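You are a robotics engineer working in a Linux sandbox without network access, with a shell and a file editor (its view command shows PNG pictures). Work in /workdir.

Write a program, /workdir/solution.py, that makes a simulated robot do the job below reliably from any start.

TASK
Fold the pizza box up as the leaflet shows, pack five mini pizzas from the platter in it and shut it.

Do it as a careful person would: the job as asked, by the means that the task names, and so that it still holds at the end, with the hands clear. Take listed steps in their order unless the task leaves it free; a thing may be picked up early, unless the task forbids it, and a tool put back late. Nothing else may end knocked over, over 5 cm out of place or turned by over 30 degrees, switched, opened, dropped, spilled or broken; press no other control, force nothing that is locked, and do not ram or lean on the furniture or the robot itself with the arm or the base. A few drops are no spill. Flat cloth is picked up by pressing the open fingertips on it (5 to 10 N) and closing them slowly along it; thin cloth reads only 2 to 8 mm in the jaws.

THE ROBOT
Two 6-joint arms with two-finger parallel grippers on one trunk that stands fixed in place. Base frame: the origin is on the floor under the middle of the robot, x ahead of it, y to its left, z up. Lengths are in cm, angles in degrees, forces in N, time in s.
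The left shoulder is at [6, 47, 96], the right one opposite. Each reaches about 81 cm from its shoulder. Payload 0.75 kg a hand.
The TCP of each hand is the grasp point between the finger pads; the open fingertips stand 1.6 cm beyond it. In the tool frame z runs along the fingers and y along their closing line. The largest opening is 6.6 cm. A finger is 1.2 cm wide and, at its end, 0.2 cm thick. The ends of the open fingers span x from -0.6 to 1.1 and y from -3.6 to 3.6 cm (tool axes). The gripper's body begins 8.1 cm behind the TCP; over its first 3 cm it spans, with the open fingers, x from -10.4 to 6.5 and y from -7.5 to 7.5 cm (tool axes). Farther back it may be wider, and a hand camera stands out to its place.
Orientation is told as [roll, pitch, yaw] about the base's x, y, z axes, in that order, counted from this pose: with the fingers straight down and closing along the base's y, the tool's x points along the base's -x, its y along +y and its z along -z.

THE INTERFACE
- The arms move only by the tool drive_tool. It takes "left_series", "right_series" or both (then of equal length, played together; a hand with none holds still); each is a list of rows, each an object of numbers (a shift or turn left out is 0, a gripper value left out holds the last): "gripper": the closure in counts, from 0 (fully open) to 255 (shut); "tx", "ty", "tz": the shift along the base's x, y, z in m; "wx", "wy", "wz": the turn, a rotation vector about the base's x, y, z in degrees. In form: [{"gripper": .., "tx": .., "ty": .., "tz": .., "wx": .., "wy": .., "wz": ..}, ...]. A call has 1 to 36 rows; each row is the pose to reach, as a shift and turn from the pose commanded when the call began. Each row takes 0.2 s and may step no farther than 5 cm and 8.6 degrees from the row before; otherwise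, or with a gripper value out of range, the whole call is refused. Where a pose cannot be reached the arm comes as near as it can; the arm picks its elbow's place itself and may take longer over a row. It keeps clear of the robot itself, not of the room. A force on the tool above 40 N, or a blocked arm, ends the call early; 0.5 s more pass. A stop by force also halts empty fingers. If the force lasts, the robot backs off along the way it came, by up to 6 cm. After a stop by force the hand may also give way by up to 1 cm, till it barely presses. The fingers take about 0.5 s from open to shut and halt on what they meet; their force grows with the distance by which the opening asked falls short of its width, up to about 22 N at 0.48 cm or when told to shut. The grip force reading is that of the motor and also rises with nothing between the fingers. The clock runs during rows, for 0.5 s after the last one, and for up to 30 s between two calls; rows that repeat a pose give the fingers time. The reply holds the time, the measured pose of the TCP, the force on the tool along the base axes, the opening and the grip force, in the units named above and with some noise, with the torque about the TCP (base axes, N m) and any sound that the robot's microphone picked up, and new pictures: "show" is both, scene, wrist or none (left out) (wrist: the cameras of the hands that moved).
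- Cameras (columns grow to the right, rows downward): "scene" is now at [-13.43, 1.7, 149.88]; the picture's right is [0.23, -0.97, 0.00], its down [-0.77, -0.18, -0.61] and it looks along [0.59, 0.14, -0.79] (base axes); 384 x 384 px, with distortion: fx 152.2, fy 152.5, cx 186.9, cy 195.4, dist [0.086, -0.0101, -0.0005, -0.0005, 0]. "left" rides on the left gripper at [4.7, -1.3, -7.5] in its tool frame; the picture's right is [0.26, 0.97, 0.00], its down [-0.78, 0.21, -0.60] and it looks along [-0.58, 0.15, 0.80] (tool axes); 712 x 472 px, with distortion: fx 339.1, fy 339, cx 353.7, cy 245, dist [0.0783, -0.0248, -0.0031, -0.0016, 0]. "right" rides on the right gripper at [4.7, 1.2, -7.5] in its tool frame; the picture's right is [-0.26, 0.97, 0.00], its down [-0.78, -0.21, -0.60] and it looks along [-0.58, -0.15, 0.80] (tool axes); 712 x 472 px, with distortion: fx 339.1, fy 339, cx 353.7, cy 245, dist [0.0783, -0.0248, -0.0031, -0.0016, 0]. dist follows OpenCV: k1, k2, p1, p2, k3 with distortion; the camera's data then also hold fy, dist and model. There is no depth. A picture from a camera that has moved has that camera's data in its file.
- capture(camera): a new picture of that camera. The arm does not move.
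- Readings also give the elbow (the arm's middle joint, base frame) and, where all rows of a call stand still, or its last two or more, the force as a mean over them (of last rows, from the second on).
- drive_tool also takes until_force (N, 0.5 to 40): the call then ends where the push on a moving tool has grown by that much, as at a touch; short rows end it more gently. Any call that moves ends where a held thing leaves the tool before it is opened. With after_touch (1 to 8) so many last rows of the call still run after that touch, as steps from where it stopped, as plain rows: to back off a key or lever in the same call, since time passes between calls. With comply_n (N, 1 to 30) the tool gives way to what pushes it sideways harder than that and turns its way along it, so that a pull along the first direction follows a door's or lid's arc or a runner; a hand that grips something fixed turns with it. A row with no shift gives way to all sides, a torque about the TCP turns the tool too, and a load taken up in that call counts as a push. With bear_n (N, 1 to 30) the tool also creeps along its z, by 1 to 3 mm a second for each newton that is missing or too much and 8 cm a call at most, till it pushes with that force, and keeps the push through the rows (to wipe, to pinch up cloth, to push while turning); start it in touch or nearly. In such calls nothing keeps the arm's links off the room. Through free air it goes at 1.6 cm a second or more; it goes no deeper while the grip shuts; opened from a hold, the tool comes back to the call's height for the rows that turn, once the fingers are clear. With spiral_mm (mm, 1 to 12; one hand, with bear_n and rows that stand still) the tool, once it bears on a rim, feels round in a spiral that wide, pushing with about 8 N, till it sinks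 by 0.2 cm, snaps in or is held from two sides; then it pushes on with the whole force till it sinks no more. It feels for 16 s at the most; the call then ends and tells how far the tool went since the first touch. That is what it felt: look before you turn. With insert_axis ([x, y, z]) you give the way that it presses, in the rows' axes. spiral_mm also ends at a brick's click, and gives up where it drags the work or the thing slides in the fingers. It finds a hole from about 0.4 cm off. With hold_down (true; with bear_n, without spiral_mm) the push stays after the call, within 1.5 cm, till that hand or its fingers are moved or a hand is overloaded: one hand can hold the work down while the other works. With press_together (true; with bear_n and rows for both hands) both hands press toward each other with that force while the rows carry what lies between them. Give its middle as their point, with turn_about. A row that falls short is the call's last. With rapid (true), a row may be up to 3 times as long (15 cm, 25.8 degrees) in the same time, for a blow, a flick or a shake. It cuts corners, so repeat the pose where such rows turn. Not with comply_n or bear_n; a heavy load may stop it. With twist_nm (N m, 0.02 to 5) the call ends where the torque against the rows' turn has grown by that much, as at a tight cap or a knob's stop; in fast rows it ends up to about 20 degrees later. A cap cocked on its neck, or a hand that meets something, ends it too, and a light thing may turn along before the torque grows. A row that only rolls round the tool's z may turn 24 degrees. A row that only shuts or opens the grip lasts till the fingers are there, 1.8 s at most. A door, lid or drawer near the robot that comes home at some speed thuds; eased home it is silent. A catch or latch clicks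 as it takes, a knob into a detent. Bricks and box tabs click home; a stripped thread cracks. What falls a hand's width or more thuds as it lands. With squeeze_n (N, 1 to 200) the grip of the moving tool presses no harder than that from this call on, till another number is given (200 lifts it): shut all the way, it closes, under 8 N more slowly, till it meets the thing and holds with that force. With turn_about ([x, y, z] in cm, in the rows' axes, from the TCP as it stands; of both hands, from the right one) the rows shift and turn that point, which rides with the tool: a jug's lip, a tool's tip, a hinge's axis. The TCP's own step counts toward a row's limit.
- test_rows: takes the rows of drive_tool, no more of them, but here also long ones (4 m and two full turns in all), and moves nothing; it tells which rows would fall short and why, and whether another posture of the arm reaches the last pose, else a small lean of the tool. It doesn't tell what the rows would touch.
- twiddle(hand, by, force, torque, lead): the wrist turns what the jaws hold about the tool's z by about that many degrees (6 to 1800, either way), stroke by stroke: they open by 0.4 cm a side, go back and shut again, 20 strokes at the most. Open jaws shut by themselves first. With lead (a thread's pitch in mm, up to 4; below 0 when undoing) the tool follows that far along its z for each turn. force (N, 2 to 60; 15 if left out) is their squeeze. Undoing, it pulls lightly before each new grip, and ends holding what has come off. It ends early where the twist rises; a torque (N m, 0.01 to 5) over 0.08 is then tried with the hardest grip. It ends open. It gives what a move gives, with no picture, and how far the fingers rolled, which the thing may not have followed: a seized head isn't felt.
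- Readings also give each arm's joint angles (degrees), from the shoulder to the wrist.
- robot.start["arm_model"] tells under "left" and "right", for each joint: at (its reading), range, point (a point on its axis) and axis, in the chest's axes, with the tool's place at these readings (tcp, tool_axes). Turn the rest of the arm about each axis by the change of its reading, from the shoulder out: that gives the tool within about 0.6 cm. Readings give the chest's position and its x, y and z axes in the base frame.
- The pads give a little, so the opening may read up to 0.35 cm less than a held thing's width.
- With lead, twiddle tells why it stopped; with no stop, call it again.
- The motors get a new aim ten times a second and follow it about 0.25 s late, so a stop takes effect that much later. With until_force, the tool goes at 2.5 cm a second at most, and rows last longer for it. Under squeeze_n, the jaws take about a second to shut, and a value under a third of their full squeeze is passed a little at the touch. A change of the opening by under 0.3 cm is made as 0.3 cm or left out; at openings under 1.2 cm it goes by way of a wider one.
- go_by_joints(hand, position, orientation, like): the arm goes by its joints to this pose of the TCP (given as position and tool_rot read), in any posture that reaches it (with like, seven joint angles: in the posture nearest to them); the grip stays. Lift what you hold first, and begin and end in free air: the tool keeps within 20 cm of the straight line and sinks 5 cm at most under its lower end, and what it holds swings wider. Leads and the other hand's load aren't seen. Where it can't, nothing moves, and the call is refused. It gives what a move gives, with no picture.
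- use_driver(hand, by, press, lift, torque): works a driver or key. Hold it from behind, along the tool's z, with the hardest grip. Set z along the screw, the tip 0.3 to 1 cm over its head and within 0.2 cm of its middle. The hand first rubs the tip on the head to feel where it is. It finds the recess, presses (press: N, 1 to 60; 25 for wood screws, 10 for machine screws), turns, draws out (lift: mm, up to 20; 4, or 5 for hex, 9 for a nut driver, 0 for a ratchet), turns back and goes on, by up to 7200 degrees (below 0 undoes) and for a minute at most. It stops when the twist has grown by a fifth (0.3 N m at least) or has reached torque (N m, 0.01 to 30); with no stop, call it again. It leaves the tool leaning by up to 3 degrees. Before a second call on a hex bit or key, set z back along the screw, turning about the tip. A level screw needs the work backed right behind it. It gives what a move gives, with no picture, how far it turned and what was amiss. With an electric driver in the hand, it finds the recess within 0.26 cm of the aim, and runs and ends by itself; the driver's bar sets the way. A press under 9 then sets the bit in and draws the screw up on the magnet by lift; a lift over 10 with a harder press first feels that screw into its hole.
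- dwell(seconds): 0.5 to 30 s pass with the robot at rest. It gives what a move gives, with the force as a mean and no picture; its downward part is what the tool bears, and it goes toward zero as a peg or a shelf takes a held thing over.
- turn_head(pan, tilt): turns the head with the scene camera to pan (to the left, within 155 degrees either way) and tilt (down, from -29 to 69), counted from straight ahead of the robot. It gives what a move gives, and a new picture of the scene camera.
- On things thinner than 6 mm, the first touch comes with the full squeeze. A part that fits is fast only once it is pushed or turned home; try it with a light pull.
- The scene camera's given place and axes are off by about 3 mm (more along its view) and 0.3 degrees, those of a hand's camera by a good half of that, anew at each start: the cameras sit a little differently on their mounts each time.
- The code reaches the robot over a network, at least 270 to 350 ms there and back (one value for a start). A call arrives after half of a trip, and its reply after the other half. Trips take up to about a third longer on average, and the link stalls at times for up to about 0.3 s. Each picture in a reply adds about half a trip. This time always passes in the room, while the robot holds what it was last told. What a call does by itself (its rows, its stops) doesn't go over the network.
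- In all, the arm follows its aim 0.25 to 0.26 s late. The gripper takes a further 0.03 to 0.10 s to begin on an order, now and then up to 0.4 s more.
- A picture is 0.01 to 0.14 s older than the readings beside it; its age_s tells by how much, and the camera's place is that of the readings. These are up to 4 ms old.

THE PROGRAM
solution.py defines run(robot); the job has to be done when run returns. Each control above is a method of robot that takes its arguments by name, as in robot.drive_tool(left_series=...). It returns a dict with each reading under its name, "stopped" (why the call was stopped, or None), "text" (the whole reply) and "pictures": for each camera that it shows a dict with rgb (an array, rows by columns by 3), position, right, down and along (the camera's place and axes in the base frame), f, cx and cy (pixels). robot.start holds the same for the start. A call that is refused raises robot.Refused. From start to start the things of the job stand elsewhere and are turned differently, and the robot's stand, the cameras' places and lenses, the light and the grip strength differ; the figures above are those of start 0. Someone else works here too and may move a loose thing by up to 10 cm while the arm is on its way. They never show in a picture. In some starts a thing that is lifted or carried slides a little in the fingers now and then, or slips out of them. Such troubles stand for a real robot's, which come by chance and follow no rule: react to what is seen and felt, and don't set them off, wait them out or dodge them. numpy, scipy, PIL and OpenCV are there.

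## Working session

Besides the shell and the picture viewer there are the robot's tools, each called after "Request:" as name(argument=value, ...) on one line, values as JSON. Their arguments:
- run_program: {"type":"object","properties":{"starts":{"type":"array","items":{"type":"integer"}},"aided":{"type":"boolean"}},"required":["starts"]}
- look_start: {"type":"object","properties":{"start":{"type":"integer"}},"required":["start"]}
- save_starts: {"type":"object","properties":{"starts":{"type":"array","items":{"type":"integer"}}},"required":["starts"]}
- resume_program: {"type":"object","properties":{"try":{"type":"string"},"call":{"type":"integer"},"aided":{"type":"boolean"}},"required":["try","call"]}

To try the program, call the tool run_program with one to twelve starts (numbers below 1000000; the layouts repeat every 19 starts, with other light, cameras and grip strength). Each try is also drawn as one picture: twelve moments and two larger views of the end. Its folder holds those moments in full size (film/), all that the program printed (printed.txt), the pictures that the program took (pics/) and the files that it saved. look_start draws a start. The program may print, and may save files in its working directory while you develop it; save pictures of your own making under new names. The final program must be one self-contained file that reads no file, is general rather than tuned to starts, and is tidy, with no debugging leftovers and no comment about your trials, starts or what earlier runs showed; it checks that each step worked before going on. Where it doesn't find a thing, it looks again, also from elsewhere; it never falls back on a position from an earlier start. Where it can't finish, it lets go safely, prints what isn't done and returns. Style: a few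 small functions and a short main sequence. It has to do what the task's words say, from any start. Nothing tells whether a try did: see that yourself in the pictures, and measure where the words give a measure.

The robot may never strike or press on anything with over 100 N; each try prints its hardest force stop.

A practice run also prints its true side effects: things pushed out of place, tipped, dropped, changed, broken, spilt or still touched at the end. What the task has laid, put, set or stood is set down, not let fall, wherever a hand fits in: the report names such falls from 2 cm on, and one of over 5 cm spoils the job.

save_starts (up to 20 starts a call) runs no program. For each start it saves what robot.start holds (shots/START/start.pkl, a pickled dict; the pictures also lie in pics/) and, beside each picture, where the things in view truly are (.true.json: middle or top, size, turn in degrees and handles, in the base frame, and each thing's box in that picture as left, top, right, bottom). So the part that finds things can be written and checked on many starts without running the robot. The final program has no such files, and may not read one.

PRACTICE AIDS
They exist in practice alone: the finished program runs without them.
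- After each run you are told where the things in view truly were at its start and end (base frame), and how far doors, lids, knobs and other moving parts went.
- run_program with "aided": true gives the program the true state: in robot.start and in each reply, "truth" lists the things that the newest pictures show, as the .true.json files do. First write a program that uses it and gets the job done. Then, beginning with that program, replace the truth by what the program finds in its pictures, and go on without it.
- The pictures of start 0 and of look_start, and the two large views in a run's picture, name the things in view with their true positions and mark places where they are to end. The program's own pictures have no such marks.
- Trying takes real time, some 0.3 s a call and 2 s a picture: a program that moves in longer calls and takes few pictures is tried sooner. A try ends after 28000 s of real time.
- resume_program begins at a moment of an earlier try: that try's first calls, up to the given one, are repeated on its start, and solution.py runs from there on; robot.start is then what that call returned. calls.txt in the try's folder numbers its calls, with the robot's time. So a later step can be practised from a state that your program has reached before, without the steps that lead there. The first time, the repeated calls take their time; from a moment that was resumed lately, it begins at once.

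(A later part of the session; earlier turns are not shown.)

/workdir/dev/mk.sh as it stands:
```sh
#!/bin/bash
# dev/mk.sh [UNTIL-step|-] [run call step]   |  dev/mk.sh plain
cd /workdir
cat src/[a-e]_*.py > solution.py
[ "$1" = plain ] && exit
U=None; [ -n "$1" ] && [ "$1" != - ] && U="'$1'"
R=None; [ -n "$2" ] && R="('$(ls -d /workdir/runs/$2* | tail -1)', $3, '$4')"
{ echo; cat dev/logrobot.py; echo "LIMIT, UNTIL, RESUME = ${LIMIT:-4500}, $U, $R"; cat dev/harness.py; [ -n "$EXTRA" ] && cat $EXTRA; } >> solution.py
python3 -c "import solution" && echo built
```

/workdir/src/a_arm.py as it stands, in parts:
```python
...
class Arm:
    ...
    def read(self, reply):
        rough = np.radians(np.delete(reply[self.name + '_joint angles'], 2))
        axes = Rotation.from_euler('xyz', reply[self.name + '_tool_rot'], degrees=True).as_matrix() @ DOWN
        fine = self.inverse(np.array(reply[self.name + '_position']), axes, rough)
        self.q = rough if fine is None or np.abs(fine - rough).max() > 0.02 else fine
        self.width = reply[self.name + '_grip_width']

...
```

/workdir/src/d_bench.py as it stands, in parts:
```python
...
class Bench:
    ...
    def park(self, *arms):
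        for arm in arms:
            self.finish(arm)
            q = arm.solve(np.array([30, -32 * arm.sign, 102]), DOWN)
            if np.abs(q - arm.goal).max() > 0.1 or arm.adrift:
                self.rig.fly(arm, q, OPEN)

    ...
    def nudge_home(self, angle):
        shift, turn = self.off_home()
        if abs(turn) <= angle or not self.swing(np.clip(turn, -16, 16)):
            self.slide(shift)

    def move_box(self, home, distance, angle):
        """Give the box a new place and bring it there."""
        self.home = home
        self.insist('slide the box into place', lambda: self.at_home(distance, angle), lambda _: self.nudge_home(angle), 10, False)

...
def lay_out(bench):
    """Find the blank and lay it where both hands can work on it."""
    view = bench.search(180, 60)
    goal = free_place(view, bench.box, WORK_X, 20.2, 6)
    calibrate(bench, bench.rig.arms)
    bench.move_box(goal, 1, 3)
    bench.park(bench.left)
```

```bash
cd /workdir; python3 - <<'E'
def sub(f,a,b):
    s=open(f).read(); assert s.count(a)==1,(f,a,s.count(a)); open(f,'w').write(s.replace(a,b))
d='src/d_bench.py'
sub(d,"    bench.move_box(goal, 1, 3)\n    bench.park(bench.left)","    bench.move_box(goal, 1, 3)\n    bench.park(*bench.rig.arms)")
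sub(d,"if abs(turn) <= angle or not self.swing","if abs(turn) <= angle or np.linalg.norm(shift) > 6 or not self.swing")
E
python3 dev/mock.py 3 | grep -v choice; LIMIT=3000 dev/mk.sh
```

```text
lay_out calls 0 clock 0 pics 0
  left  fly search/park              rows  11 hands  29.9 box  23.8 base/5         low 24.1 deck 21.2 q5   81..  88 q3> 68 
  right fly search/park              rows   6 hands  47.6 box  31.8 inner/5        low 26.4 deck 21.2 q5   81..  86 q3> 88 
  left  fly lay_out/take_shots       rows   8 hands  40.2 box  17.1 back/0         low 17.4 deck 22.0 q5   53..  78 q3> 98 
  left  lay_out/take_shots           rows   1 hands  40.2 box  23.9 lid/10         low 24.2 deck 24.3 q5   53..  53 q3> 98 
  left  fly lay_out/take_shots       rows  11 hands  38.1 box  11.6 back/5         low 11.9 deck 25.0 q5   54..  62 q3> 72 
  left  lay_out/take_shots           rows   1 hands  40.3 box  19.8 back/4         low 20.1 deck 29.2 q5   62..  62 q3> 72 
  left  fly lay_out/take_shots       rows  21 hands  29.6 box  11.2 base/0         low 11.5 deck 16.2 q5   39..  61 q3> 73 
  left  lay_out/take_shots           rows   1 hands  29.6 box  18.5 back/10        low 18.8 deck 16.2 q5   39..  39 q3>101 
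  left  fly lay_out/take_shots       rows  12 hands  29.5 box   6.6 base/5         low  6.9 deck 16.9 q5   18..  37 q3> 94 
  left  lay_out/take_shots           rows   1 hands  35.9 box  11.3 base/10        low 11.6 deck 22.2 q5   18..  18 q3> 94 
  left  fly lay_out/take_shots       rows  18 hands  35.6 box   7.1 base/5         low  7.4 deck 22.4 q5   20..  61 q3> 82 
  left  lay_out/take_shots           rows   1 hands  40.5 box  18.3 back/4         low 18.6 deck 23.3 q5   61..  61 q3> 82 
  left  fly lay_out/take_shots       rows  23 hands  35.6 box  10.3 back/5         low 10.6 deck 19.4 q5   34..  60 q3> 83 
  left  lay_out/take_shots           rows   1 hands  35.6 box  19.5 lid/10         low 19.8 deck 19.4 q5   34..  34 q3>108 
  left  fly take_shots/park          rows  12 hands  36.7 box  15.5 base/0         low 15.8 deck 20.4 q5   38..  81 q3>108 
  right fly lay_out/take_shots       rows  12 hands  29.8 box  17.1 front/5        low 17.4 deck 22.8 q5   68..  80 q3> 59 
  right lay_out/take_shots           rows   1 hands  29.8 box  23.9 inner/10       low 24.2 deck 28.6 q5   68..  68 q3> 59 
  right fly lay_out/take_shots       rows  11 hands  27.8 box  10.7 front/0        low 11.0 deck 25.4 q5   50..  66 q3> 50 
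  right lay_out/take_shots           rows   1 hands  29.9 box  17.0 top/0          low 17.3 deck 25.4 q5   50..  50 q3> 50 
  right fly lay_out/take_shots       rows  20 hands  20.2 box  11.2 base/5         low 11.5 deck 18.1 q5   50..  52 q3> 51 
  right lay_out/take_shots           rows   1 hands  20.2 box  18.5 front/10       low 18.8 deck 18.1 q5   52..  52 q3> 71 
  right fly lay_out/take_shots       rows  12 hands  19.8 box   6.6 base/0         low  6.9 deck 18.8 q5   37..  51 q3> 54 
  right lay_out/take_shots           rows   1 hands  24.8 box  11.3 base/10        low 11.6 deck 22.7 q5   37..  37 q3> 54 
  right fly lay_out/take_shots       rows  17 hands  24.6 box   7.3 base/0         low  7.6 deck 23.2 q5   38..  66 q3> 47 
  right lay_out/take_shots           rows   1 hands  30.7 box  17.1 front/0        low 17.4 deck 24.9 q5   66..  66 q3> 47 
  right fly lay_out/take_shots       rows  23 hands  25.7 box   9.9 front/0        low 10.2 deck 22.1 q5   46..  65 q3> 49 
  right lay_out/take_shots           rows   1 hands  25.7 box  19.5 inner/10       low 19.8 deck 22.1 q5   46..  46 q3> 77 
  right fly take_shots/park          rows  13 hands  27.4 box  15.9 base/5         low 16.2 deck 21.2 q5   48..  81 q3> 79 
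  right fly nudge_home/swing         rows  17 hands  37.8 box   8.1 inner/5        low  8.2 deck 22.7 q5   53..  80 q3> 47 
  right nudge_home/swing             rows  11 hands  40.1 box   5.3 inner/10       low  5.6 deck 22.1 q5   44..  53 q3> 47 
  right nudge_home/swing             rows  21 hands  38.3 box   5.3 inner/10       low  5.6 deck 22.9 q5   25..  42 q3> 53 
  right fly nudge_home/swing         rows  10 hands  14.1 box   9.8 front/5        low 10.1 deck 18.9 q5   39..  68 q3> 50 
  right nudge_home/swing             rows   1 hands  14.1 box  24.2 side-/10       low 24.5 deck 18.9 q5   68..  68 q3> 50 
  right fly lay_out/park             rows  16 hands  16.5 box  19.8 base/0         low 20.1 deck 20.7 q5   68..  81 q3> 54 
raise_sides calls 37 clock 97 pics 14
  left  fly curl/once                rows  16 hands  28.5 box   6.8 side-/0        low  7.0 deck  7.5 q5   47..  79 q3>103 
  left  curl/once                    rows  12 hands  28.5 box   7.8 back ear-/10   low  8.1 deck  4.6 q5   37..  47 q3>103 
  left  curl/once                    rows  12 hands  31.0 box   6.0 base/4         low  6.3 deck  4.9 q5   37..  73 q3> 82 
  left  curl/once                    rows  14 hands  29.6 box   6.0 base/4         low  6.3 deck 10.2 q5   72..  79 q3> 82 
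  left  fly curl/once                rows  11 hands  29.3 box   7.6 base/5         low  7.9 deck  9.2 q5   35..  75 q3> 86 
  left  curl/once                    rows   1 hands  36.3 box  20.5 side-/10       low 20.9 deck  9.2 q5   35..  35 q3>127 
  left  fly curl/once                rows  14 hands  29.1 box   6.7 side+/5        low  7.0 deck 11.3 q5   39..  87 q3> 33 
  left  curl/once                    rows  12 hands  37.6 box   8.3 back ear+/10   low  8.6 deck 20.5 q5   79..  87 q3> 33 
  left  curl/once                    rows  12 hands  36.3 box   6.0 base/0         low  6.3 deck 20.8 q5   36..  78 q3> 39 
  left  curl/once                    rows  14 hands  34.2 box   6.0 base/0         low  6.3 deck 22.8 q5   36..  43 q3> 79 
  left  fly curl/once                rows  10 hands  34.1 box   7.7 base/0         low  8.0 deck 23.3 q5   43..  43 q3> 81 
  left  curl/once                    rows   1 hands  39.4 box  20.6 lid/10         low 20.9 deck 23.3 q5   43..  43 q3> 99 
  right fly push_over/hold           rows  16 hands  12.0 box   6.7 base/0         low  7.0 deck 15.6 q5   16..  77 q3> 92 
  right push_over/hold               rows  11 hands  12.0 box   3.6 front/10       low  3.9 deck 14.3 q5   10..  16 q3> 92 
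  left  fly raise_sides/push_over    rows  10 hands  10.0 box   6.1 side-/0        low  7.2 deck  7.1 q5   28..  42 q3>101 
  left  raise_sides/push_over        rows  13 hands   7.8 box   5.4 back ear-/10   low  6.5 deck  4.0 q5   18..  28 q3>116 
  left  raise_sides/push_over        rows  24 hands   4.0 box   5.5 back ear-/10   low  6.5 deck  4.7 q5   18..  30 q3>103 
  left  raise_sides/push_over        rows  10 hands   4.3 box   8.7 back/10        low  9.0 deck  8.3 q5   26..  33 q3>104 
  left  fly raise_sides/push_over    rows   7 hands  10.8 box   5.7 side-/0        low 10.4 deck  9.2 q5   34..  35 q3>113 
  left  raise_sides/push_over        rows   1 hands  18.5 box  18.0 side-/4        low 20.9 deck  9.2 q5   35..  35 q3>127 
  left  fly raise_sides/push_over    rows  11 hands   8.9 box   6.1 side+/5        low  7.2 deck 11.4 q5   38..  66 q3> 58 
  left  raise_sides/push_over        rows  13 hands  11.8 box   5.3 back ear+/10   low  6.0 deck 24.9 q5   58..  66 q3> 58 
  left  raise_sides/push_over        rows  24 hands   7.5 box   5.5 back ear+/10   low  6.1 deck 21.0 q5   47..  58 q3> 62 
  left  raise_sides/push_over        rows  10 hands   7.8 box   8.2 lid/10         low  8.5 deck 21.6 q5   48..  62 q3> 70 
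  left  fly raise_sides/push_over    rows  10 hands  12.0 box   5.3 side+/5        low 10.2 deck 23.3 q5   43..  60 q3> 73 
  left  raise_sides/push_over        rows   1 hands  12.9 box  17.5 side-/10       low 20.9 deck 23.3 q5   43..  43 q3> 99 
tuck_ears calls 63 clock 178 pics 18
  left  fly tuck_ears/tuck           rows  10 hands  14.5 box   2.6 back ear+/0    low  7.0 deck 24.6 q5   45..  60 q3> 70 
  left  tuck_ears/tuck               rows   6 hands  16.4 box   5.4 side+/1        low  8.1 deck 27.9 q5   55..  60 q3> 70 
  left  tuck_ears/tuck               rows  22 hands   9.2 box   4.4 side+/10       low  8.4 deck 26.0 q5   51..  55 q3> 65 
  left  tuck_ears/tuck               rows   9 hands   9.2 box   5.0 side+/10       low  9.5 deck 26.0 q5   51..  57 q3> 69 
  left  fly tuck_ears/tuck           rows   9 hands  11.5 box   5.3 back ear+/0    low 10.5 deck 24.7 q5   57..  57 q3> 79 
  left  tuck_ears/tuck               rows   1 hands  11.5 box  19.2 back ear+/3    low 22.8 deck 24.7 q5   57..  57 q3> 88 
  left  fly tuck_ears/tuck           rows  10 hands  11.9 box   2.6 back ear-/5    low  7.0 deck  8.2 q5   37..  55 q3> 92 
  left  tuck_ears/tuck               rows   6 hands  13.7 box   5.8 side-/3        low  9.4 deck  4.7 q5   28..  37 q3>124 
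  left  tuck_ears/tuck               rows  22 hands   6.7 box   5.4 side-/10       low  9.7 deck  5.7 q5   29..  38 q3>108 
  left  tuck_ears/tuck               rows   9 hands   6.7 box   5.8 side-/10       low 10.7 deck  8.0 q5   36..  44 q3>108 
  left  fly tuck_ears/tuck           rows   7 hands  12.0 box   5.4 back ear-/5    low 10.5 deck 11.2 q5   45..  49 q3>114 
  left  tuck_ears/tuck               rows   1 hands  15.4 box  18.4 side-/10       low 22.8 deck 13.0 q5   49..  49 q3>114 
  left  fly tuck_ears/park           rows   9 hands  17.8 box  12.5 back ear-/5    low 17.5 deck 14.5 q5   53..  81 q3>113 
  right tuck_ears/park               rows   8 hands  27.6 box   3.1 side-/4        low  3.9 deck 14.3 q5   10..  18 q3> 92 
  right fly tuck_ears/park           rows  15 hands  28.1 box   9.3 front ear-/6   low 10.6 deck 17.6 q5   22..  81 q3> 93 
  left  fly tuck/hold                rows  13 hands  36.0 box   5.3 back ear-/2    low  7.0 deck 16.4 q5   19..  76 q3>107 
  left  tuck/hold                    rows  11 hands  36.0 box   0.7 back ear-/10   low  5.2 deck 14.8 q5   11..  19 q3>107 
  right fly tuck_ears/tuck           rows  17 hands  13.5 box   2.6 front ear-/0   low  7.0 deck  8.1 q5   39..  79 q3>104 
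  right tuck_ears/tuck               rows   6 hands  11.2 box   5.6 side-/1        low  8.8 deck  4.6 q5   32..  39 q3>104 
  right tuck_ears/tuck               rows  19 hands   5.8 box   5.4 side-/10       low  9.1 deck  5.6 q5   33..  44 q3> 84 
  right tuck_ears/tuck               rows   8 hands   6.6 box   5.7 side-/10       low 10.4 deck  8.5 q5   39..  45 q3> 87 
  right fly tuck_ears/tuck           rows   6 hands  11.7 box   5.0 front ear-/0   low 10.5 deck 11.0 q5   47..  57 q3> 88 
  right tuck_ears/tuck               rows   1 hands  13.3 box  17.8 front ear-/1   low 22.8 deck 13.3 q5   57..  57 q3> 88 
  right fly tuck_ears/tuck           rows  10 hands  10.7 box   2.6 front ear+/5   low  6.9 deck 17.6 q5   57..  60 q3> 52 
  right tuck_ears/tuck               rows   6 hands  14.8 box   6.3 front ear+/10  low  6.6 deck 23.6 q5   56..  60 q3> 52 
  right tuck_ears/tuck               rows  19 hands   7.9 box   4.7 front ear+/10  low  6.9 deck 21.9 q5   51..  56 q3> 46 
  right tuck_ears/tuck               rows   8 hands   8.6 box   5.7 front ear+/10  low  8.3 deck 23.5 q5   51..  56 q3> 53 
  right fly tuck_ears/tuck           rows   9 hands   8.8 box   4.9 front ear+/5   low 10.2 deck 25.2 q5   57..  70 q3> 59 
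  right tuck_ears/tuck               rows   1 hands   8.8 box  18.0 front ear-/10  low 22.8 deck 25.2 q5   70..  70 q3> 59 
raise_front calls 92 clock 260 pics 22
  right fly raise_front/push_over    rows  10 hands   9.3 box   6.6 front ear-/5   low  7.0 deck 20.1 q5   47..  67 q3> 62 
  right raise_front/push_over        rows  13 hands  14.2 box   7.7 front ear+/4   low  7.2 deck 18.4 q5   38..  47 q3> 92 
  right raise_front/push_over        rows  28 hands   4.4 box   7.7 front ear+/4   low  7.3 deck 18.4 q5   38..  57 q3> 67 
  right raise_front/push_over        rows   8 hands   5.9 box  12.4 front ear-/10  low 15.5 deck 20.6 q5   51..  58 q3> 71 
  right fly raise_front/push_over    rows  10 hands   9.8 box   8.3 inner/0        low 14.7 deck 23.2 q5   61..  89 q3> 55 
  right raise_front/push_over        rows   1 hands  13.5 box  22.1 inner/10       low 28.8 deck 23.2 q5   89..  89 q3> 55 
roll_front calls 98 clock 279 pics 23
  left  roll/clamp                   rows   8 hands   9.2 box   0.7 back ear-/10   low  5.2 deck 14.8 q5   11..  21 q3>106 
  left  fly roll/clamp               rows   7 hands   6.3 box   3.7 side+/5        low  7.8 deck 18.9 q5   26..  54 q3> 68 
  left  roll/clamp                   rows  14 hands   8.9 box   2.3 back ear+/10   low  6.6 deck 25.7 q5   45..  54 q3> 68 
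  right fly roll_front/roll          rows  12 hands  13.9 box   1.5 inner/5        low  6.0 deck 19.1 q5   34..  84 q3> 59 
  right roll_front/roll              rows  17 hands  12.4 box   6.4 inner/10       low  7.9 deck 18.2 q5   30..  37 q3> 91 
  right roll_front/roll              rows  12 hands   8.2 box   3.1 inner/0        low  9.8 deck 18.5 q5   36..  38 q3> 82 
  left  roll/clamp                   rows   9 hands   8.2 box   2.3 back ear+/10   low  6.6 deck 25.7 q5   45..  54 q3> 68 
  left  fly roll/clamp               rows   8 hands   6.9 box   3.7 side-/0        low  7.8 deck 10.0 q5   35..  52 q3> 73 
  left  roll/clamp                   rows  14 hands   8.0 box   1.9 side-/10       low  6.8 deck  7.0 q5   27..  35 q3>111 
  right roll_front/roll              rows   6 hands   6.4 box   1.8 inner/0        low  8.6 deck 18.1 q5   36..  46 q3> 72 
  right roll_front/roll              rows  31 hands   3.7 box   2.7 inner/0        low  8.5 deck 16.9 q5   47..  77 q3> 46 
  right roll_front/roll              rows  17 hands   4.6 box   3.1 front ear-/10  low  8.5 deck 16.9 q5   57..  57 q3> 65 
  right roll_front/roll              rows  12 hands   3.8 box   3.1 front ear-/10  low  8.5 deck 16.9 q5   57..  65 q3> 62 
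  left  roll/park                    rows   9 hands   4.2 box   1.9 side-/10       low  6.8 deck  7.0 q5   27..  36 q3>111 
  left  fly roll/park                rows  19 hands   6.0 box   5.7 back ear-/5    low  9.5 deck 10.1 q5   38..  81 q3>112 
  right fly roll_front/roll          rows   9 hands  23.5 box   5.7 front/0        low 10.2 deck 18.9 q5   65..  66 q3> 63 
  right roll_front/roll              rows   1 hands  23.7 box  19.7 side-/10       low 24.7 deck 19.9 q5   66..  66 q3> 73 
  right fly roll_front/park          rows  12 hands  26.1 box  14.5 top/5          low 19.6 deck 21.2 q5   67..  81 q3> 76 
raise_lid calls 116 clock 339 pics 24
  left  fly curl/once                rows  16 hands  46.7 box   6.8 wing+/5        low  7.1 deck 21.8 q5   73..  81 q3> 75 
  left  curl/once                    rows  12 hands  50.9 box   2.6 side+/8        low  7.6 deck 27.4 q5   65..  73 q3> 75 
  left  curl/once                    rows  15 hands  51.0 box   2.6 side+/8        low  5.3 deck 20.9 q5   33..  65 q3> 77 
  left  curl/once                    rows  14 hands  48.8 box   5.0 lid/0          low  5.3 deck 20.9 q5   33..  37 q3>109 
  left  fly curl/once                rows  13 hands  48.8 box   7.1 lid/0          low  7.4 deck 21.2 q5   37..  37 q3>110 
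  left  curl/once                    rows   1 hands  53.6 box  18.6 side-/10       low 20.9 deck 21.2 q5   37..  37 q3>121 
  left  fly curl/once                rows  14 hands  50.5 box   6.2 wing+/5        low  7.1 deck 22.3 q5   39..  73 q3> 75 
< truncated lines 127-156 >
...flap/5         low  7.0 deck 15.6 q5   36..  41 q3>119 
  left  curl/once                    rows  12 hands  61.2 box   6.4 flap/3         low  8.2 deck 18.0 q5   29..  41 q3>119 
  left  curl/once                    rows  18 hands  51.8 box   4.6 lid/0          low  4.9 deck 18.0 q5   29..  58 q3>109 
  left  curl/once                    rows  14 hands  51.1 box   4.6 lid/0          low  4.9 deck 18.0 q5   58..  65 q3>109 
  left  fly curl/once                rows   9 hands  52.4 box   6.7 flap/0         low  7.8 deck 14.4 q5   35..  61 q3>113 
  left  curl/once                    rows   1 hands  59.4 box  17.4 flap/10        low 20.9 deck 14.4 q5   35..  35 q3>142 
  left  fly curl/once                rows  14 hands  48.1 box   6.8 wing-/0        low  7.0 deck  8.7 q5   35..  36 q3>135 
  left  curl/once                    rows  12 hands  48.1 box   5.7 side-/8        low  8.1 deck  5.9 q5   21..  36 q3>135 
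  left  curl/once                    rows  15 hands  50.6 box   5.3 lid/4          low  5.6 deck  6.2 q5   22..  70 q3>107 
  left  curl/once                    rows  14 hands  49.3 box   5.3 lid/4          low  5.6 deck 11.8 q5   70..  78 q3>107 
  left  fly curl/once                rows  14 hands  48.6 box   7.4 lid/5          low  7.7 deck  8.6 q5   38..  75 q3>111 
  left  curl/once                    rows   1 hands  55.7 box  19.4 flap/4         low 20.9 deck  8.6 q5   38..  38 q3>152 
  left  fly curl/once                rows  11 hands  48.1 box   6.1 wing-/0        low  7.0 deck  8.7 q5   36..  38 q3>134 
  left  curl/once                    rows  12 hands  48.1 box   5.7 side-/8        low  8.1 deck  5.9 q5   21..  36 q3>134 
  left  curl/once                    rows  16 hands  50.6 box   4.8 lid/4          low  5.1 deck  6.2 q5   22..  73 q3>104 
  left  curl/once                    rows  14 hands  49.4 box   4.8 lid/4          low  5.1 deck 12.0 q5   73..  81 q3>104 
  left  fly curl/once                rows  14 hands  48.7 box   7.4 lid/5          low  7.7 deck  8.6 q5   38..  78 q3>109 
  left  curl/once                    rows   1 hands  55.7 box  19.4 flap/4         low 20.9 deck  8.6 q5   38..  38 q3>152 
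  left  fly curl/once                rows  11 hands  48.1 box   4.6 wing-/0        low  7.0 deck  8.9 q5   37..  38 q3>133 
  left  curl/once                    rows  12 hands  48.1 box   5.7 wing-/10       low  8.1 deck  6.5 q5   22..  37 q3>133 
  left  curl/once                    rows  27 hands  50.6 box   3.3 wing+/4        low  4.3 deck  6.8 q5   22..  74 q3>100 
  left  curl/once                    rows  14 hands  49.1 box   4.1 wing+/4        low  5.2 deck 12.1 q5   65..  74 q3>105 
  left  fly curl/once                rows  13 hands  48.6 box   5.1 wing-/5        low  7.9 deck  8.6 q5   38..  71 q3>113 
  left  curl/once                    rows   1 hands  55.7 box  19.4 flap/4         low 20.9 deck  8.6 q5   38..  38 q3>152 
  left  fly curl/once                rows  13 hands  48.3 box   5.9 wing-/0        low  7.3 deck  9.2 q5   41..  69 q3>111 
  left  curl/once                    rows  12 hands  48.7 box   6.6 wing-/10       low  7.3 deck 13.2 q5   58..  69 q3>111 
  left  curl/once                    rows  26 hands  51.0 box   2.9 wing+/4        low  5.1 deck 11.6 q5   34..  74 q3> 99 
  left  curl/once                    rows  14 hands  49.0 box   5.2 wing-/10       low  7.4 deck 11.6 q5   34..  67 q3>112 
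  left  fly curl/once                rows  13 hands  48.5 box   5.3 wing-/5        low  8.0 deck  8.6 q5   38..  65 q3>115 
  left  curl/once                    rows   1 hands  55.7 box  19.4 flap/4         low 20.9 deck  8.6 q5   38..  38 q3>152 
  right fly lift/hold                rows  16 hands  27.9 box   5.2 top/1          low  7.0 deck 17.1 q5   41..  79 q3> 70 
  right lift/hold                    rows  10 hands  27.9 box   0.9 front/10       low  5.9 deck 15.4 q5   34..  41 q3> 70 
  left  fly raise_lid/lift           rows  11 hands  17.4 box   3.8 wing-/5        low  7.8 deck  9.7 q5   39..  43 q3>130 
  left  raise_lid/lift               rows   7 hands  16.9 box   6.0 wing-/10       low 10.1 deck  8.0 q5   31..  43 q3>130 
  left  raise_lid/lift               rows   5 hands  16.9 box   6.0 wing-/10       low 10.1 deck  8.0 q5   31..  31 q3>132 
  left  raise_lid/lift               rows  40 hands   4.0 box   7.0 wing-/10       low 11.1 deck  8.4 q5   33..  96 q3> 77 
  left  raise_lid/lift               rows   9 hands  12.7 box  15.0 side-/2        low 20.1 deck 13.3 q5   58..  72 q3>106 
  left  fly raise_lid/lift           rows  11 hands  14.8 box  11.1 wing-/0        low 18.7 deck 15.4 q5   55..  70 q3>107 
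  left  raise_lid/lift               rows   1 hands  24.4 box  18.1 wing-/4        low 30.4 deck 20.6 q5   55..  55 q3>125 
  left  fly raise_lid/park           rows   7 hands  24.7 box  12.5 wing-/5        low 24.8 deck 20.9 q5   59..  81 q3>113 
  right raise_lid/park               rows   7 hands  23.2 box   0.9 front/10       low  5.9 deck 15.4 q5   34..  43 q3> 69 
  right fly raise_lid/park           rows  16 hands  24.1 box   5.9 top/0          low 10.8 deck 19.4 q5   45..  81 q3> 72 
pack calls 195 clock 591 pics 36
  right fly nudge_home/slide         rows  17 hands  21.2 box   6.3 top/0          low  8.4 deck 19.2 q5   73..  81 q3> 36 
  right nudge_home/slide             rows  12 hands  21.2 box   3.4 inner/10       low  7.6 deck 16.8 q5   63..  73 q3> 36 
  right nudge_home/slide             rows   9 hands  24.7 box   2.4 top/10         low  7.6 deck 14.3 q5   45..  60 q3> 47 
  right nudge_home/slide             rows   8 hands  25.6 box   3.1 side-/10       low  7.6 deck 14.3 q5   45..  55 q3> 73 
  right fly nudge_home/slide         rows   5 hands  24.9 box   7.5 top/0          low 11.7 deck 16.6 q5   48..  54 q3> 79 
  right nudge_home/slide             rows   1 hands  28.2 box  19.5 side-/10       low 24.5 deck 16.6 q5   48..  48 q3>100 
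  right fly pack                     rows   3 hands  22.8 box  12.8 top/0          low 17.7 deck 17.7 q5   54..  67 q3> 74 
  right pack                         rows   1 hands  22.8 box  19.9 top/10         low 25.1 deck 18.2 q5   67..  67 q3> 74 
  right fly one_more/pack_one        rows   9 hands  25.2 box   7.5 side+/5        low  6.7 deck 19.6 q5   39..  64 q3> 77 
  right fly one_more/pack_one        rows   1 hands  47.4 box  10.4 front/5        low  6.7 deck 23.7 q5   39..  39 q3> 99 
  right one_more/pack_one            rows   7 hands  47.4 box   8.4 side+/8        low  8.6 deck 22.6 q5   32..  39 q3> 99 
  right one_more/pack_one            rows   6 hands  49.2 box   8.4 side+/8        low  8.6 deck 22.6 q5   32..  32 q3>100 
  right one_more/pack_one            rows  18 hands  20.6 box   8.4 top/10         low 10.3 deck 19.3 q5   35..  72 q3> 32 
  right one_more/pack_one            rows   6 hands  21.1 box   4.1 side+/0        low  7.6 deck 17.2 q5   65..  70 q3> 33 
  right one_more/pack_one            rows   9 hands  19.9 box   4.1 side+/0        low  7.6 deck 17.2 q5   65..  75 q3> 30 
  right fly pack/one_more            rows   7 hands  19.1 box   6.9 side+/0        low 11.4 deck 18.2 q5   67..  74 q3> 36 
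  right pack/one_more                rows   1 hands  22.8 box  19.9 top/10         low 25.1 deck 18.2 q5   67..  67 q3> 74 
  right fly one_more/pack_one        rows  12 hands  25.3 box  10.1 side+/0        low  6.7 deck 19.4 q5   38..  65 q3> 78 
  right fly one_more/pack_one        rows   1 hands  53.1 box  14.3 side+/18       low  6.7 deck 19.8 q5   38..  38 q3>115 
  right one_more/pack_one            rows   7 hands  53.1 box  14.3 side+/8        low  9.2 deck 18.7 q5   29..  38 q3>115 
  right one_more/pack_one            rows   6 hands  54.8 box  14.3 side+/8        low  9.2 deck 18.7 q5   29..  29 q3>116 
  right one_more/pack_one            rows  22 hands  16.3 box   9.1 top/10         low 10.9 deck 12.8 q5   32..  67 q3> 52 
  right one_more/pack_one            rows   6 hands  16.8 box   4.3 side-/4        low  8.2 deck 10.5 q5   60..  65 q3> 53 
  right one_more/pack_one            rows   9 hands  15.5 box   4.3 side-/4        low  8.2 deck 10.5 q5   60..  69 q3> 50 
  right fly pack/one_more            rows   5 hands  16.4 box   7.2 side-/5        low 11.8 deck 14.9 q5   67..  69 q3> 55 
  right pack/one_more                rows   1 hands  22.8 box  19.9 top/10         low 25.1 deck 18.2 q5   67..  67 q3> 74 
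  right fly one_more/pack_one        rows  13 hands  25.2 box   8.9 side+/5        low  6.7 deck 19.8 q5   46..  66 q3> 76 
  right fly one_more/pack_one        rows   1 hands  55.6 box  16.1 side+/14       low  6.7 deck 27.9 q5   46..  46 q3> 95 
  right one_more/pack_one            rows   7 hands  55.6 box  16.1 side+/4        low  9.2 deck 27.2 q5   39..  46 q3> 95 
  right one_more/pack_one            rows   6 hands  57.4 box  16.1 side+/4        low  9.2 deck 27.2 q5   39..  39 q3> 96 
  right one_more/pack_one            rows  21 hands  21.7 box   9.0 top/10         low 10.9 deck 16.2 q5   42..  63 q3> 60 
  right one_more/pack_one            rows   6 hands  22.2 box   4.1 inner/10       low  8.2 deck 14.3 q5   56..  61 q3> 61 
  right one_more/pack_one            rows   9 hands  21.0 box   4.1 inner/10       low  8.2 deck 14.3 q5   56..  66 q3> 59 
  right fly pack/one_more            rows   5 hands  20.6 box   8.6 side-/5        low 11.7 deck 17.5 q5   66..  67 q3> 62 
  right pack/one_more                rows   1 hands  22.8 box  19.9 top/10         low 25.1 deck 18.2 q5   67..  67 q3> 74 
  right fly one_more/pack_one        rows  12 hands  24.6 box   6.7 side+/6        low  6.7 deck 20.0 q5   57..  67 q3> 71 
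  right fly one_more/pack_one        rows   1 hands  50.4 box  10.1 side+/9        low  6.7 deck 29.8 q5   57..  57 q3> 71 
  right one_more/pack_one            rows   7 hands  50.4 box   8.6 side+/4        low  9.2 deck 28.1 q5   51..  57 q3> 71 
  right one_more/pack_one            rows   6 hands  52.2 box   8.6 side+/4        low  9.2 deck 28.1 q5   51..  51 q3> 72 
  right one_more/pack_one            rows  15 hands  27.3 box   8.6 side+/4        low 10.9 deck 19.7 q5   53..  61 q3> 65 
  right one_more/pack_one            rows   6 hands  27.8 box   3.2 top/10         low  8.2 deck 18.2 q5   54..  60 q3> 65 
  right one_more/pack_one            rows   9 hands  26.7 box   3.2 top/10         low  8.2 deck 18.2 q5   54..  64 q3> 64 
  right fly pack/one_more            rows   5 hands  22.8 box   7.4 side+/0        low 11.6 deck 18.2 q5   65..  67 q3> 66 
  right pack/one_more                rows   1 hands  22.8 box  19.9 top/10         low 25.1 deck 18.2 q5   67..  67 q3> 74 
  right fly one_more/pack_one        rows   8 hands  25.1 box   7.6 front/5        low  6.7 deck 16.2 q5   39..  64 q3> 79 
  right fly one_more/pack_one        rows   1 hands  43.1 box  10.2 front/6        low  6.7 deck 16.2 q5   39..  39 q3>112 
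  right one_more/pack_one            rows   7 hands  43.1 box   8.9 side-/4        low  9.2 deck 14.5 q5   31..  39 q3>112 
  right one_more/pack_one            rows   6 hands  45.1 box   8.9 side-/4        low  9.2 deck 14.5 q5   31..  31 q3>113 
  right one_more/pack_one            rows  13 hands  24.6 box   8.9 side-/4        low 10.9 deck 12.8 q5   33..  52 q3> 83 
  right one_more/pack_one            rows   6 hands  25.1 box   3.2 top/10         low  8.2 deck 10.5 q5   45..  51 q3> 84 
  right one_more/pack_one            rows   9 hands  23.9 box   3.2 top/10         low  8.2 deck 10.5 q5   45..  55 q3> 82 
  right fly pack/one_more            rows   5 hands  22.3 box   6.8 side-/5        low 11.4 deck 14.6 q5   57..  67 q3> 74 
  right pack/one_more                rows   1 hands  22.8 box  19.9 top/10         low 25.1 deck 18.2 q5   67..  67 q3> 74 
shut calls 249 clock 715 pics 44
  right fly shut/once                rows  13 hands  23.1 box   6.6 top/5          low 11.8 deck 17.2 q5   36..  65 q3> 77 
  right shut/once                    rows  10 hands  35.3 box   7.0 side-/4        low  8.0 deck 14.4 q5   32..  36 q3>108 
  left  fly shut/once                rows  20 hands  37.5 box   1.3 flap/0         low 11.6 deck 16.3 q5   50..  80 q3>114 
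  left  shut/once                    rows  44 hands   9.2 box   1.9 flap/0         low  9.2 deck 13.6 q5   33..  50 q3> 90 
  right shut/once                    rows   9 hands   9.2 box   7.0 side-/4        low  8.0 deck 14.4 q5   32..  40 q3>109 
  left  shut/once                    rows   6 hands  13.3 box  10.4 back ear-/10   low 14.4 deck 16.3 q5   27..  32 q3> 83 
  right fly shut/once                rows  12 hands  11.4 box   5.8 flap/5         low  9.4 deck  9.9 q5    3..  37 q3>122 
  right shut/once                    rows   1 hands  12.8 box  10.2 wing-/8        low 16.5 deck  9.9 q5    3..   3 q3>139 
  right fly shut/once                rows  12 hands   4.8 box   5.4 flap/0         low 13.8 deck 11.0 q5    6..  42 q3>106 
  right shut/once                    rows   8 hands   1.6 box   6.0 wing-/10       low 14.9 deck 19.3 q5   36..  42 q3>103 
  left  shut/once                    rows   3 hands   1.9 box   7.7 lid/10         low 15.4 deck 16.9 q5   28..  29 q3> 85 
  left  fly shut/once                rows   7 hands   5.2 box   4.9 lid/0          low  9.9 deck 17.8 q5   33..  53 q3> 89 
  left  shut/once                    rows  11 hands   7.0 box   6.3 lid/8          low 11.1 deck 14.9 q5   46..  53 q3> 89 
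  right shut/once                    rows  42 hands   6.6 box   2.7 flap/10        low  9.0 deck 16.7 q5   31..  36 q3>102 
  right shut/once                    rows   4 hands   9.3 box   4.9 flap/10        low 10.4 deck 17.2 q5   33..  37 q3>106 
  right fly shut/once                rows  13 hands   8.3 box  -0.3 lid/0          low 11.8 deck 17.3 q5   32..  36 q3> 99 BOX 
  right shut/once                    rows   9 hands   4.9 box   1.0 wing-/4        low 10.0 deck 14.0 q5   23..  32 q3> 99 
  right shut/once                    rows   6 hands   4.9 box   1.0 wing-/4        low 10.0 deck 14.0 q5   23..  34 q3> 98 
  left  once/park                    rows   8 hands   8.4 box   7.0 lid/8          low 11.3 deck 15.0 q5   46..  57 q3> 92 
  left  fly once/park                rows  14 hands   9.5 box   9.8 lid/0          low 13.9 deck 18.6 q5   59..  81 q3> 94 
  right fly shut/once                rows   5 hands  30.2 box  10.1 top/0          low 15.2 deck 14.0 q5   21..  31 q3>104 
  right shut/once                    rows   1 hands  37.1 box  17.2 side-/10       low 21.6 deck 14.0 q5   21..  21 q3>129 
  right fly park                     rows  11 hands  38.2 box  13.8 side-/5        low 18.7 deck 15.3 q5   26..  81 q3>113 
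3 done calls 274 clock 791 pics 46 {'front': 90, 'top': 80, 'inner': 99, 'back': 88, 'lid': 92, 'flap': 86, 'side-': 90, 'front ear-': 90, 'back ear-': 94, 'wing-': 94, 'side+': 90, 'front ear+': 90, 'back ear+': 94, 'wing+': 94}
built
```

Request:
run_program(starts=[12,2,13,9], aided=true)

```text
start 12: the program ran to its end; ended at 603 s after 206 calls; force stops 2, the hardest at 40 N; side effects: none; picture: runs/043_start12/film.png
truly, at the start (base frame, cm): pizza box middle [40.1, 6.6, 74.1], turned -1.0 degrees; mini pizza middle [35.9, -25.5, 76.0], turned -84.0 degrees; pizza box inside top [40.1, 6.8, 74.3], turned -1.0 degrees; mini pizza middle [43.7, -29.0, 76.0], turned 136.0 degrees; mini pizza middle [28.6, -31.5, 76.0], turned -14.0 degrees; mini pizza middle [44.2, -38.4, 76.0], turned 66.0 degrees; mini pizza middle [36.4, -35.0, 76.0], turned -154.0 degrees; pizza box left front ear middle [27.9, -5.9, 74.1], turned to -0.0 degrees (shut 90.0, open 0.0); pizza box left side middle [28.1, 6.8, 74.1], turned to 0.0 degrees (shut 90.0, open 0.0); pizza box front wall middle [39.9, -6.0, 74.1], turned to -0.0 degrees (shut 90.0, open 0.0); pizza box wall top middle [39.9, -8.7, 74.1], turned to -0.0 degrees (shut 90.0, open 0.0); pizza box inner wall middle [39.9, -11.4, 74.1], turned to 0.0 degrees (shut 90.0, open 0.0); pizza box left back ear middle [28.3, 19.3, 74.1], turned to 0.0 degrees (shut 90.0, open 0.0); pizza box right front ear middle [52.0, -6.3, 74.1], turned to -0.0 degrees (shut 90.0, open 0.0); pizza box back wall middle [40.3, 19.2, 74.1], turned to -0.0 degrees (shut 90.0, open 0.0); pizza box right side middle [52.2, 6.4, 74.1], turned to 0.0 degrees (shut 90.0, open 0.0)
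truly, at the end (base frame, cm): pizza box middle [40.3, 5.5, 74.2], turned 1.0 degrees; mini pizza middle [35.9, -25.5, 76.0], turned -84.0 degrees; pizza box inside top [40.3, 5.6, 74.3], turned 1.0 degrees; mini pizza middle [43.7, -29.0, 76.0], turned 136.0 degrees; mini pizza middle [28.6, -31.5, 76.0], turned -14.0 degrees; mini pizza middle [44.2, -38.4, 76.0], turned 66.0 degrees; mini pizza middle [36.4, -35.0, 76.0], turned -154.0 degrees; pizza box left lid wing middle [28.7, 30.2, 74.2], turned to 0.2 degrees (shut 90.0, open 0.0); platter middle [38.1, -31.1, 74.6], turned 66.0 degrees; pizza box lid middle [39.8, 30.1, 74.1], turned to 0.1 degrees (shut 90.0, open 0.0); pizza box left back ear middle [32.6, 15.1, 77.1], turned to 90.2 degrees (shut 90.0, open 0.0); pizza box lid flap middle [39.5, 41.7, 74.2], turned to 0.0 degrees (shut 90.0, open 0.0); pizza box back wall middle [40.0, 18.0, 74.2], turned to -0.2 degrees (shut 90.0, open 0.0); pizza box right back ear middle [47.6, 15.3, 77.1], turned to 92.7 degrees (shut 90.0, open 0.0); pizza box right lid wing middle [50.9, 30.6, 74.2], turned to 0.0 degrees (shut 90.0, open 0.0); pizza box wall top middle [40.6, -7.6, 78.3], turned to 39.4 degrees (shut 90.0, open 0.0)
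truly, parts that move: pizza box left front ear turns from 90 (shut) to 0 (open) degrees: -0 at the start, -21.4 to 142.6 on the way, 79.5 at the end; pizza box left side turns from 90 (shut) to 0 (open) degrees: 0 at the start, 0 to 145.3 on the way, 77.6 at the end; pizza box front wall turns from 90 (shut) to 0 (open) degrees: -0 at the start, -0 to 90.8 on the way, 52.2 at the end; pizza box wall top turns from 90 (shut) to 0 (open) degrees: -0 at the start, -1.1 to 69.9 on the way, 39.4 at the end; pizza box inner wall turns from 90 (shut) to 0 (open) degrees: 0 at the start, -0.9 to 119.2 on the way, 65.3 at the end; pizza box left back ear turns from 90 (shut) to 0 (open) degrees: 0 at the start, -21.4 to 172 on the way, 90.2 at the end; pizza box right front ear turns from 90 (shut) to 0 (open) degrees: -0 at the start, -3.3 to 140.5 on the way, 79.2 at the end; pizza box back wall turns from 90 (shut) to 0 (open) degrees: -0 at the start, -0.2 to 0.1 on the way, -0.2 at the end
Stopped: could not roll the front wall. Not done: roll front, raise lid, pack, shut.
END [40.3  5.5  1. ] wing- 0 lid 0 be- 90 flap 0 back -0 be+ 93 wing+ 0 top 39

start 2: the program ran to its end; ended at 506 s after 174 calls; force stops 0; side effects: none; picture: runs/043_start2/film.png
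truly, at the start (base frame, cm): pizza box middle [36.3, 11.6, 74.1], turned -23.0 degrees; mini pizza middle [43.3, -40.2, 76.0], turned 39.0 degrees; pizza box inside top [36.4, 11.8, 74.3], turned -23.0 degrees; mini pizza middle [47.2, -31.7, 76.0], turned 109.0 degrees; mini pizza middle [41.8, -25.0, 76.0], turned -111.0 degrees; mini pizza middle [32.6, -26.9, 76.0], turned -41.0 degrees; mini pizza middle [37.9, -33.6, 76.0], turned 179.0 degrees; pizza box front wall middle [31.4, 0.1, 74.1], turned to -0.0 degrees (shut 90.0, open 0.0); pizza box wall top middle [30.3, -2.4, 74.1], turned to -0.0 degrees (shut 90.0, open 0.0); pizza box inner wall middle [29.2, -4.9, 74.1], turned to 0.0 degrees (shut 90.0, open 0.0); pizza box right front ear middle [42.4, -4.8, 74.1], turned to -0.0 degrees (shut 90.0, open 0.0); pizza box right side middle [47.4, 6.9, 74.1], turned to 0.0 degrees (shut 90.0, open 0.0); pizza box left side middle [25.2, 16.4, 74.1], turned to 0.0 degrees (shut 90.0, open 0.0); platter middle [41.2, -30.9, 74.6], turned 39.0 degrees; pizza box back wall middle [41.3, 23.2, 74.1], turned to -0.0 degrees (shut 90.0, open 0.0); pizza box right back ear middle [52.3, 18.4, 74.1], turned to 0.0 degrees (shut 90.0, open 0.0)
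truly, at the end (base frame, cm): pizza box middle [40.5, 6.4, 74.2], turned 4.0 degrees; mini pizza middle [43.3, -40.2, 76.0], turned 39.0 degrees; pizza box inside top [40.5, 6.6, 74.3], turned 4.0 degrees; mini pizza middle [47.2, -31.7, 76.0], turned 109.0 degrees; mini pizza middle [41.8, -25.0, 76.0], turned -111.0 degrees; mini pizza middle [32.6, -26.9, 76.0], turned -41.0 degrees; mini pizza middle [37.9, -33.6, 76.0], turned 179.0 degrees; pizza box left lid wing middle [27.8, 30.6, 74.2], turned to 0.0 degrees (shut 90.0, open 0.0); pizza box lid middle [38.9, 31.0, 74.2], turned to -0.0 degrees (shut 90.0, open 0.0); platter middle [41.2, -30.9, 74.6], turned 39.0 degrees; pizza box left back ear middle [32.2, 15.7, 77.1], turned to 91.0 degrees (shut 90.0, open 0.0); pizza box lid flap middle [38.1, 42.6, 74.2], turned to 0.0 degrees (shut 90.0, open 0.0); pizza box back wall middle [39.7, 19.0, 74.2], turned to 0.0 degrees (shut 90.0, open 0.0); pizza box right back ear middle [47.9, 16.7, 77.4], turned to 91.1 degrees (shut 90.0, open 0.0); pizza box right lid wing middle [49.9, 32.1, 74.2], turned to 0.0 degrees (shut 90.0, open 0.0); pizza box inner wall middle [41.7, -11.5, 74.2], turned to 0.5 degrees (shut 90.0, open 0.0)
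truly, parts that move: pizza box front wall turns from 90 (shut) to 0 (open) degrees: -0 at the start, -0 to 1.2 on the way, 0 at the end; pizza box wall top turns from 90 (shut) to 0 (open) degrees: -0 at the start, -0.4 to 0.3 on the way, 0.2 at the end; pizza box inner wall turns from 90 (shut) to 0 (open) degrees: 0 at the start, -0.2 to 0.5 on the way, 0.5 at the end; pizza box right front ear turns from 90 (shut) to 0 (open) degrees: -0 at the start, -4.2 to 140.7 on the way, 72.6 at the end; pizza box right side turns from 90 (shut) to 0 (open) degrees: 0 at the start, 0 to 137 on the way, 67.9 at the end; pizza box left side turns from 90 (shut) to 0 (open) degrees: 0 at the start, 0 to 146.1 on the way, 75.5 at the end; pizza box back wall turns from 90 (shut) to 0 (open) degrees: -0 at the start, -0 to -0 on the way, 0 at the end; pizza box right back ear turns from 90 (shut) to 0 (open) degrees: 0 at the start, -4.1 to 172 on the way, 91.1 at the end
Stopped: could not raise the front wall. Not done: raise front, roll front, raise lid, pack, shut.
END [40.5  6.4  4. ] wing- 0 lid -0 be- 91 flap 0 back 0 be+ 91 wing+ 0 inner 0

start 13: the program ran to its end; ended at 556 s after 195 calls; force stops 0; side effects: none; picture: runs/043_start13/film.png
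truly, at the start (base frame, cm): pizza box middle [40.6, 9.8, 74.1], turned 18.0 degrees; mini pizza middle [59.3, -31.4, 76.0], turned 120.0 degrees; pizza box inside top [40.6, 10.0, 74.3], turned 18.0 degrees; mini pizza middle [50.6, -35.0, 76.0], turned -170.0 degrees; mini pizza middle [52.7, -25.8, 76.0], turned -100.0 degrees; mini pizza middle [44.1, -29.5, 76.0], turned -30.0 degrees; mini pizza middle [57.1, -40.5, 76.0], turned 50.0 degrees; pizza box left side middle [29.1, 6.1, 74.1], turned to 0.0 degrees (shut 90.0, open 0.0); pizza box left front ear middle [33.0, -6.0, 74.1], turned to -0.0 degrees (shut 90.0, open 0.0); pizza box front wall middle [44.4, -2.2, 74.1], turned to -0.0 degrees (shut 90.0, open 0.0); pizza box wall top middle [45.3, -4.8, 74.1], turned to -0.0 degrees (shut 90.0, open 0.0); pizza box inner wall middle [46.1, -7.3, 74.1], turned to 0.0 degrees (shut 90.0, open 0.0); pizza box left back ear middle [25.3, 18.1, 74.1], turned to 0.0 degrees (shut 90.0, open 0.0); pizza box back wall middle [36.8, 21.8, 74.1], turned to -0.0 degrees (shut 90.0, open 0.0); pizza box right side middle [52.1, 13.5, 74.1], turned to 0.0 degrees (shut 90.0, open 0.0); pizza box right front ear middle [56.0, 1.3, 74.1], turned to -0.0 degrees (shut 90.0, open 0.0)
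truly, at the end (base frame, cm): pizza box middle [41.4, 5.1, 74.2], turned 2.0 degrees; mini pizza middle [59.3, -31.4, 76.0], turned 120.0 degrees; pizza box inside top [41.4, 5.2, 74.3], turned 2.0 degrees; mini pizza middle [50.6, -35.0, 76.0], turned -170.0 degrees; mini pizza middle [52.7, -25.8, 76.0], turned -100.0 degrees; mini pizza middle [44.1, -29.5, 76.0], turned -30.0 degrees; mini pizza middle [57.1, -40.5, 76.0], turned 50.0 degrees; pizza box left lid wing middle [29.7, 29.7, 74.2], turned to 0.0 degrees (shut 90.0, open 0.0); pizza box lid middle [40.7, 29.7, 74.2], turned to -0.0 degrees (shut 90.0, open 0.0); pizza box left back ear middle [33.4, 14.7, 77.2], turned to 90.4 degrees (shut 90.0, open 0.0); pizza box lid flap middle [40.4, 41.3, 74.2], turned to 0.0 degrees (shut 90.0, open 0.0); pizza box back wall middle [41.1, 17.6, 74.2], turned to 0.0 degrees (shut 90.0, open 0.0); pizza box right back ear middle [49.0, 14.9, 77.3], turned to 93.3 degrees (shut 90.0, open 0.0); pizza box right lid wing middle [51.8, 30.3, 74.2], turned to 0.0 degrees (shut 90.0, open 0.0); platter middle [53.3, -31.8, 74.6], turned 50.0 degrees; pizza box inner wall middle [41.9, -12.9, 74.2], turned to 0.3 degrees (shut 90.0, open 0.0)
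truly, parts that move: pizza box left side turns from 90 (shut) to 0 (open) degrees: 0 at the start, 0 to 144.3 on the way, 73.1 at the end; pizza box left front ear turns from 90 (shut) to 0 (open) degrees: -0 at the start, -19.4 to 143.7 on the way, 74.4 at the end; pizza box front wall turns from 90 (shut) to 0 (open) degrees: -0 at the start, -0 to 0.9 on the way, 0.1 at the end; pizza box wall top turns from 90 (shut) to 0 (open) degrees: -0 at the start, -0.2 to 0.2 on the way, 0.1 at the end; pizza box inner wall turns from 90 (shut) to 0 (open) degrees: 0 at the start, -0.2 to 0.4 on the way, 0.3 at the end; pizza box left back ear turns from 90 (shut) to 0 (open) degrees: 0 at the start, -19.3 to 171.9 on the way, 90.4 at the end; pizza box back wall turns from 90 (shut) to 0 (open) degrees: -0 at the start, -0 to 0.1 on the way, 0 at the end; pizza box right side turns from 90 (shut) to 0 (open) degrees: 0 at the start, 0 to 136.9 on the way, 70.7 at the end
Stopped: could not raise the front wall. Not done: raise front, roll front, raise lid, pack, shut.
END [41.4  5.1  2. ] wing- 0 lid -0 be- 90 flap 0 back 0 be+ 93 wing+ 0 inner 0

start 9: the program ran to its end; ended at 629 s after 217 calls; force stops 1, the hardest at 49 N; side effects: none; picture: runs/043_start9/film.png
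truly, at the start (base frame, cm): pizza box middle [37.5, 3.2, 74.1], turned -27.0 degrees; mini pizza middle [32.1, -33.5, 76.0], turned -81.0 degrees; pizza box inside top [37.6, 3.3, 74.3], turned -27.0 degrees; mini pizza middle [25.1, -39.9, 76.0], turned -11.0 degrees; mini pizza middle [41.0, -46.0, 76.0], turned 69.0 degrees; mini pizza middle [40.1, -36.7, 76.0], turned 139.0 degrees; mini pizza middle [33.0, -42.9, 76.0], turned -151.0 degrees; pizza box front wall middle [31.9, -8.1, 74.1], turned to 0.0 degrees (shut 90.0, open 0.0); pizza box left front ear middle [21.1, -2.8, 74.1], turned to 0.0 degrees (shut 90.0, open 0.0); pizza box wall top middle [30.7, -10.5, 74.1], turned to 0.0 degrees (shut 90.0, open 0.0); pizza box left side middle [26.7, 8.6, 74.1], turned to 0.0 degrees (shut 90.0, open 0.0); pizza box inner wall middle [29.5, -12.9, 74.1], turned to 0.0 degrees (shut 90.0, open 0.0); pizza box right front ear middle [42.6, -13.6, 74.1], turned to -0.0 degrees (shut 90.0, open 0.0); pizza box right side middle [48.3, -2.2, 74.1], turned to 0.0 degrees (shut 90.0, open 0.0); pizza box back wall middle [43.2, 14.4, 74.1], turned to -0.0 degrees (shut 90.0, open 0.0); pizza box left back ear middle [32.4, 19.8, 74.1], turned to 0.0 degrees (shut 90.0, open 0.0)
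truly, at the end (base frame, cm): pizza box middle [40.4, 5.1, 74.2], turned 0.0 degrees; mini pizza middle [32.1, -33.5, 76.0], turned -81.0 degrees; pizza box inside top [40.4, 5.3, 74.3], turned 0.0 degrees; mini pizza middle [25.1, -39.9, 76.0], turned -11.0 degrees; mini pizza middle [41.0, -46.0, 76.0], turned 69.0 degrees; mini pizza middle [40.1, -36.7, 76.0], turned 139.0 degrees; mini pizza middle [33.0, -42.9, 76.0], turned -151.0 degrees; pizza box left lid wing middle [29.5, 30.1, 74.2], turned to 0.6 degrees (shut 90.0, open 0.0); platter middle [34.6, -39.0, 74.6], turned 69.0 degrees; pizza box lid middle [40.6, 29.7, 74.1], turned to 0.0 degrees (shut 90.0, open 0.0); pizza box left back ear middle [32.9, 15.0, 77.1], turned to 90.3 degrees (shut 90.0, open 0.0); pizza box lid flap middle [40.7, 41.3, 74.2], turned to 0.0 degrees (shut 90.0, open 0.0); pizza box back wall middle [40.5, 17.7, 74.2], turned to -0.0 degrees (shut 90.0, open 0.0); pizza box right back ear middle [48.0, 14.8, 77.1], turned to 92.2 degrees (shut 90.0, open 0.0); pizza box right lid wing middle [51.7, 30.0, 74.2], turned to 0.1 degrees (shut 90.0, open 0.0); pizza box wall top middle [40.3, -8.1, 78.2], turned to 40.5 degrees (shut 90.0, open 0.0)
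truly, parts that move: pizza box front wall turns from 90 (shut) to 0 (open) degrees: 0 at the start, 0 to 90.6 on the way, 50.8 at the end; pizza box left front ear turns from 90 (shut) to 0 (open) degrees: 0 at the start, -9.3 to 145.7 on the way, 80 at the end; pizza box wall top turns from 90 (shut) to 0 (open) degrees: 0 at the start, 0 to 70.9 on the way, 40.5 at the end; pizza box left side turns from 90 (shut) to 0 (open) degrees: 0 at the start, 0 to 144.9 on the way, 77.8 at the end; pizza box inner wall turns from 90 (shut) to 0 (open) degrees: 0 at the start, 0 to 119.7 on the way, 65.4 at the end; pizza box right front ear turns from 90 (shut) to 0 (open) degrees: -0 at the start, -5 to 143.3 on the way, 82.4 at the end; pizza box right side turns from 90 (shut) to 0 (open) degrees: 0 at the start, 0 to 137.6 on the way, 76.5 at the end; pizza box back wall turns from 90 (shut) to 0 (open) degrees: -0 at the start, -0.1 to 0.4 on the way, -0 at the end
Stopped: could not roll the front wall. Not done: roll front, raise lid, pack, shut.
END [40.4  5.1  0. ] wing- 1 lid 0 be- 90 flap 0 back -0 be+ 92 wing+ 0 top 40
```

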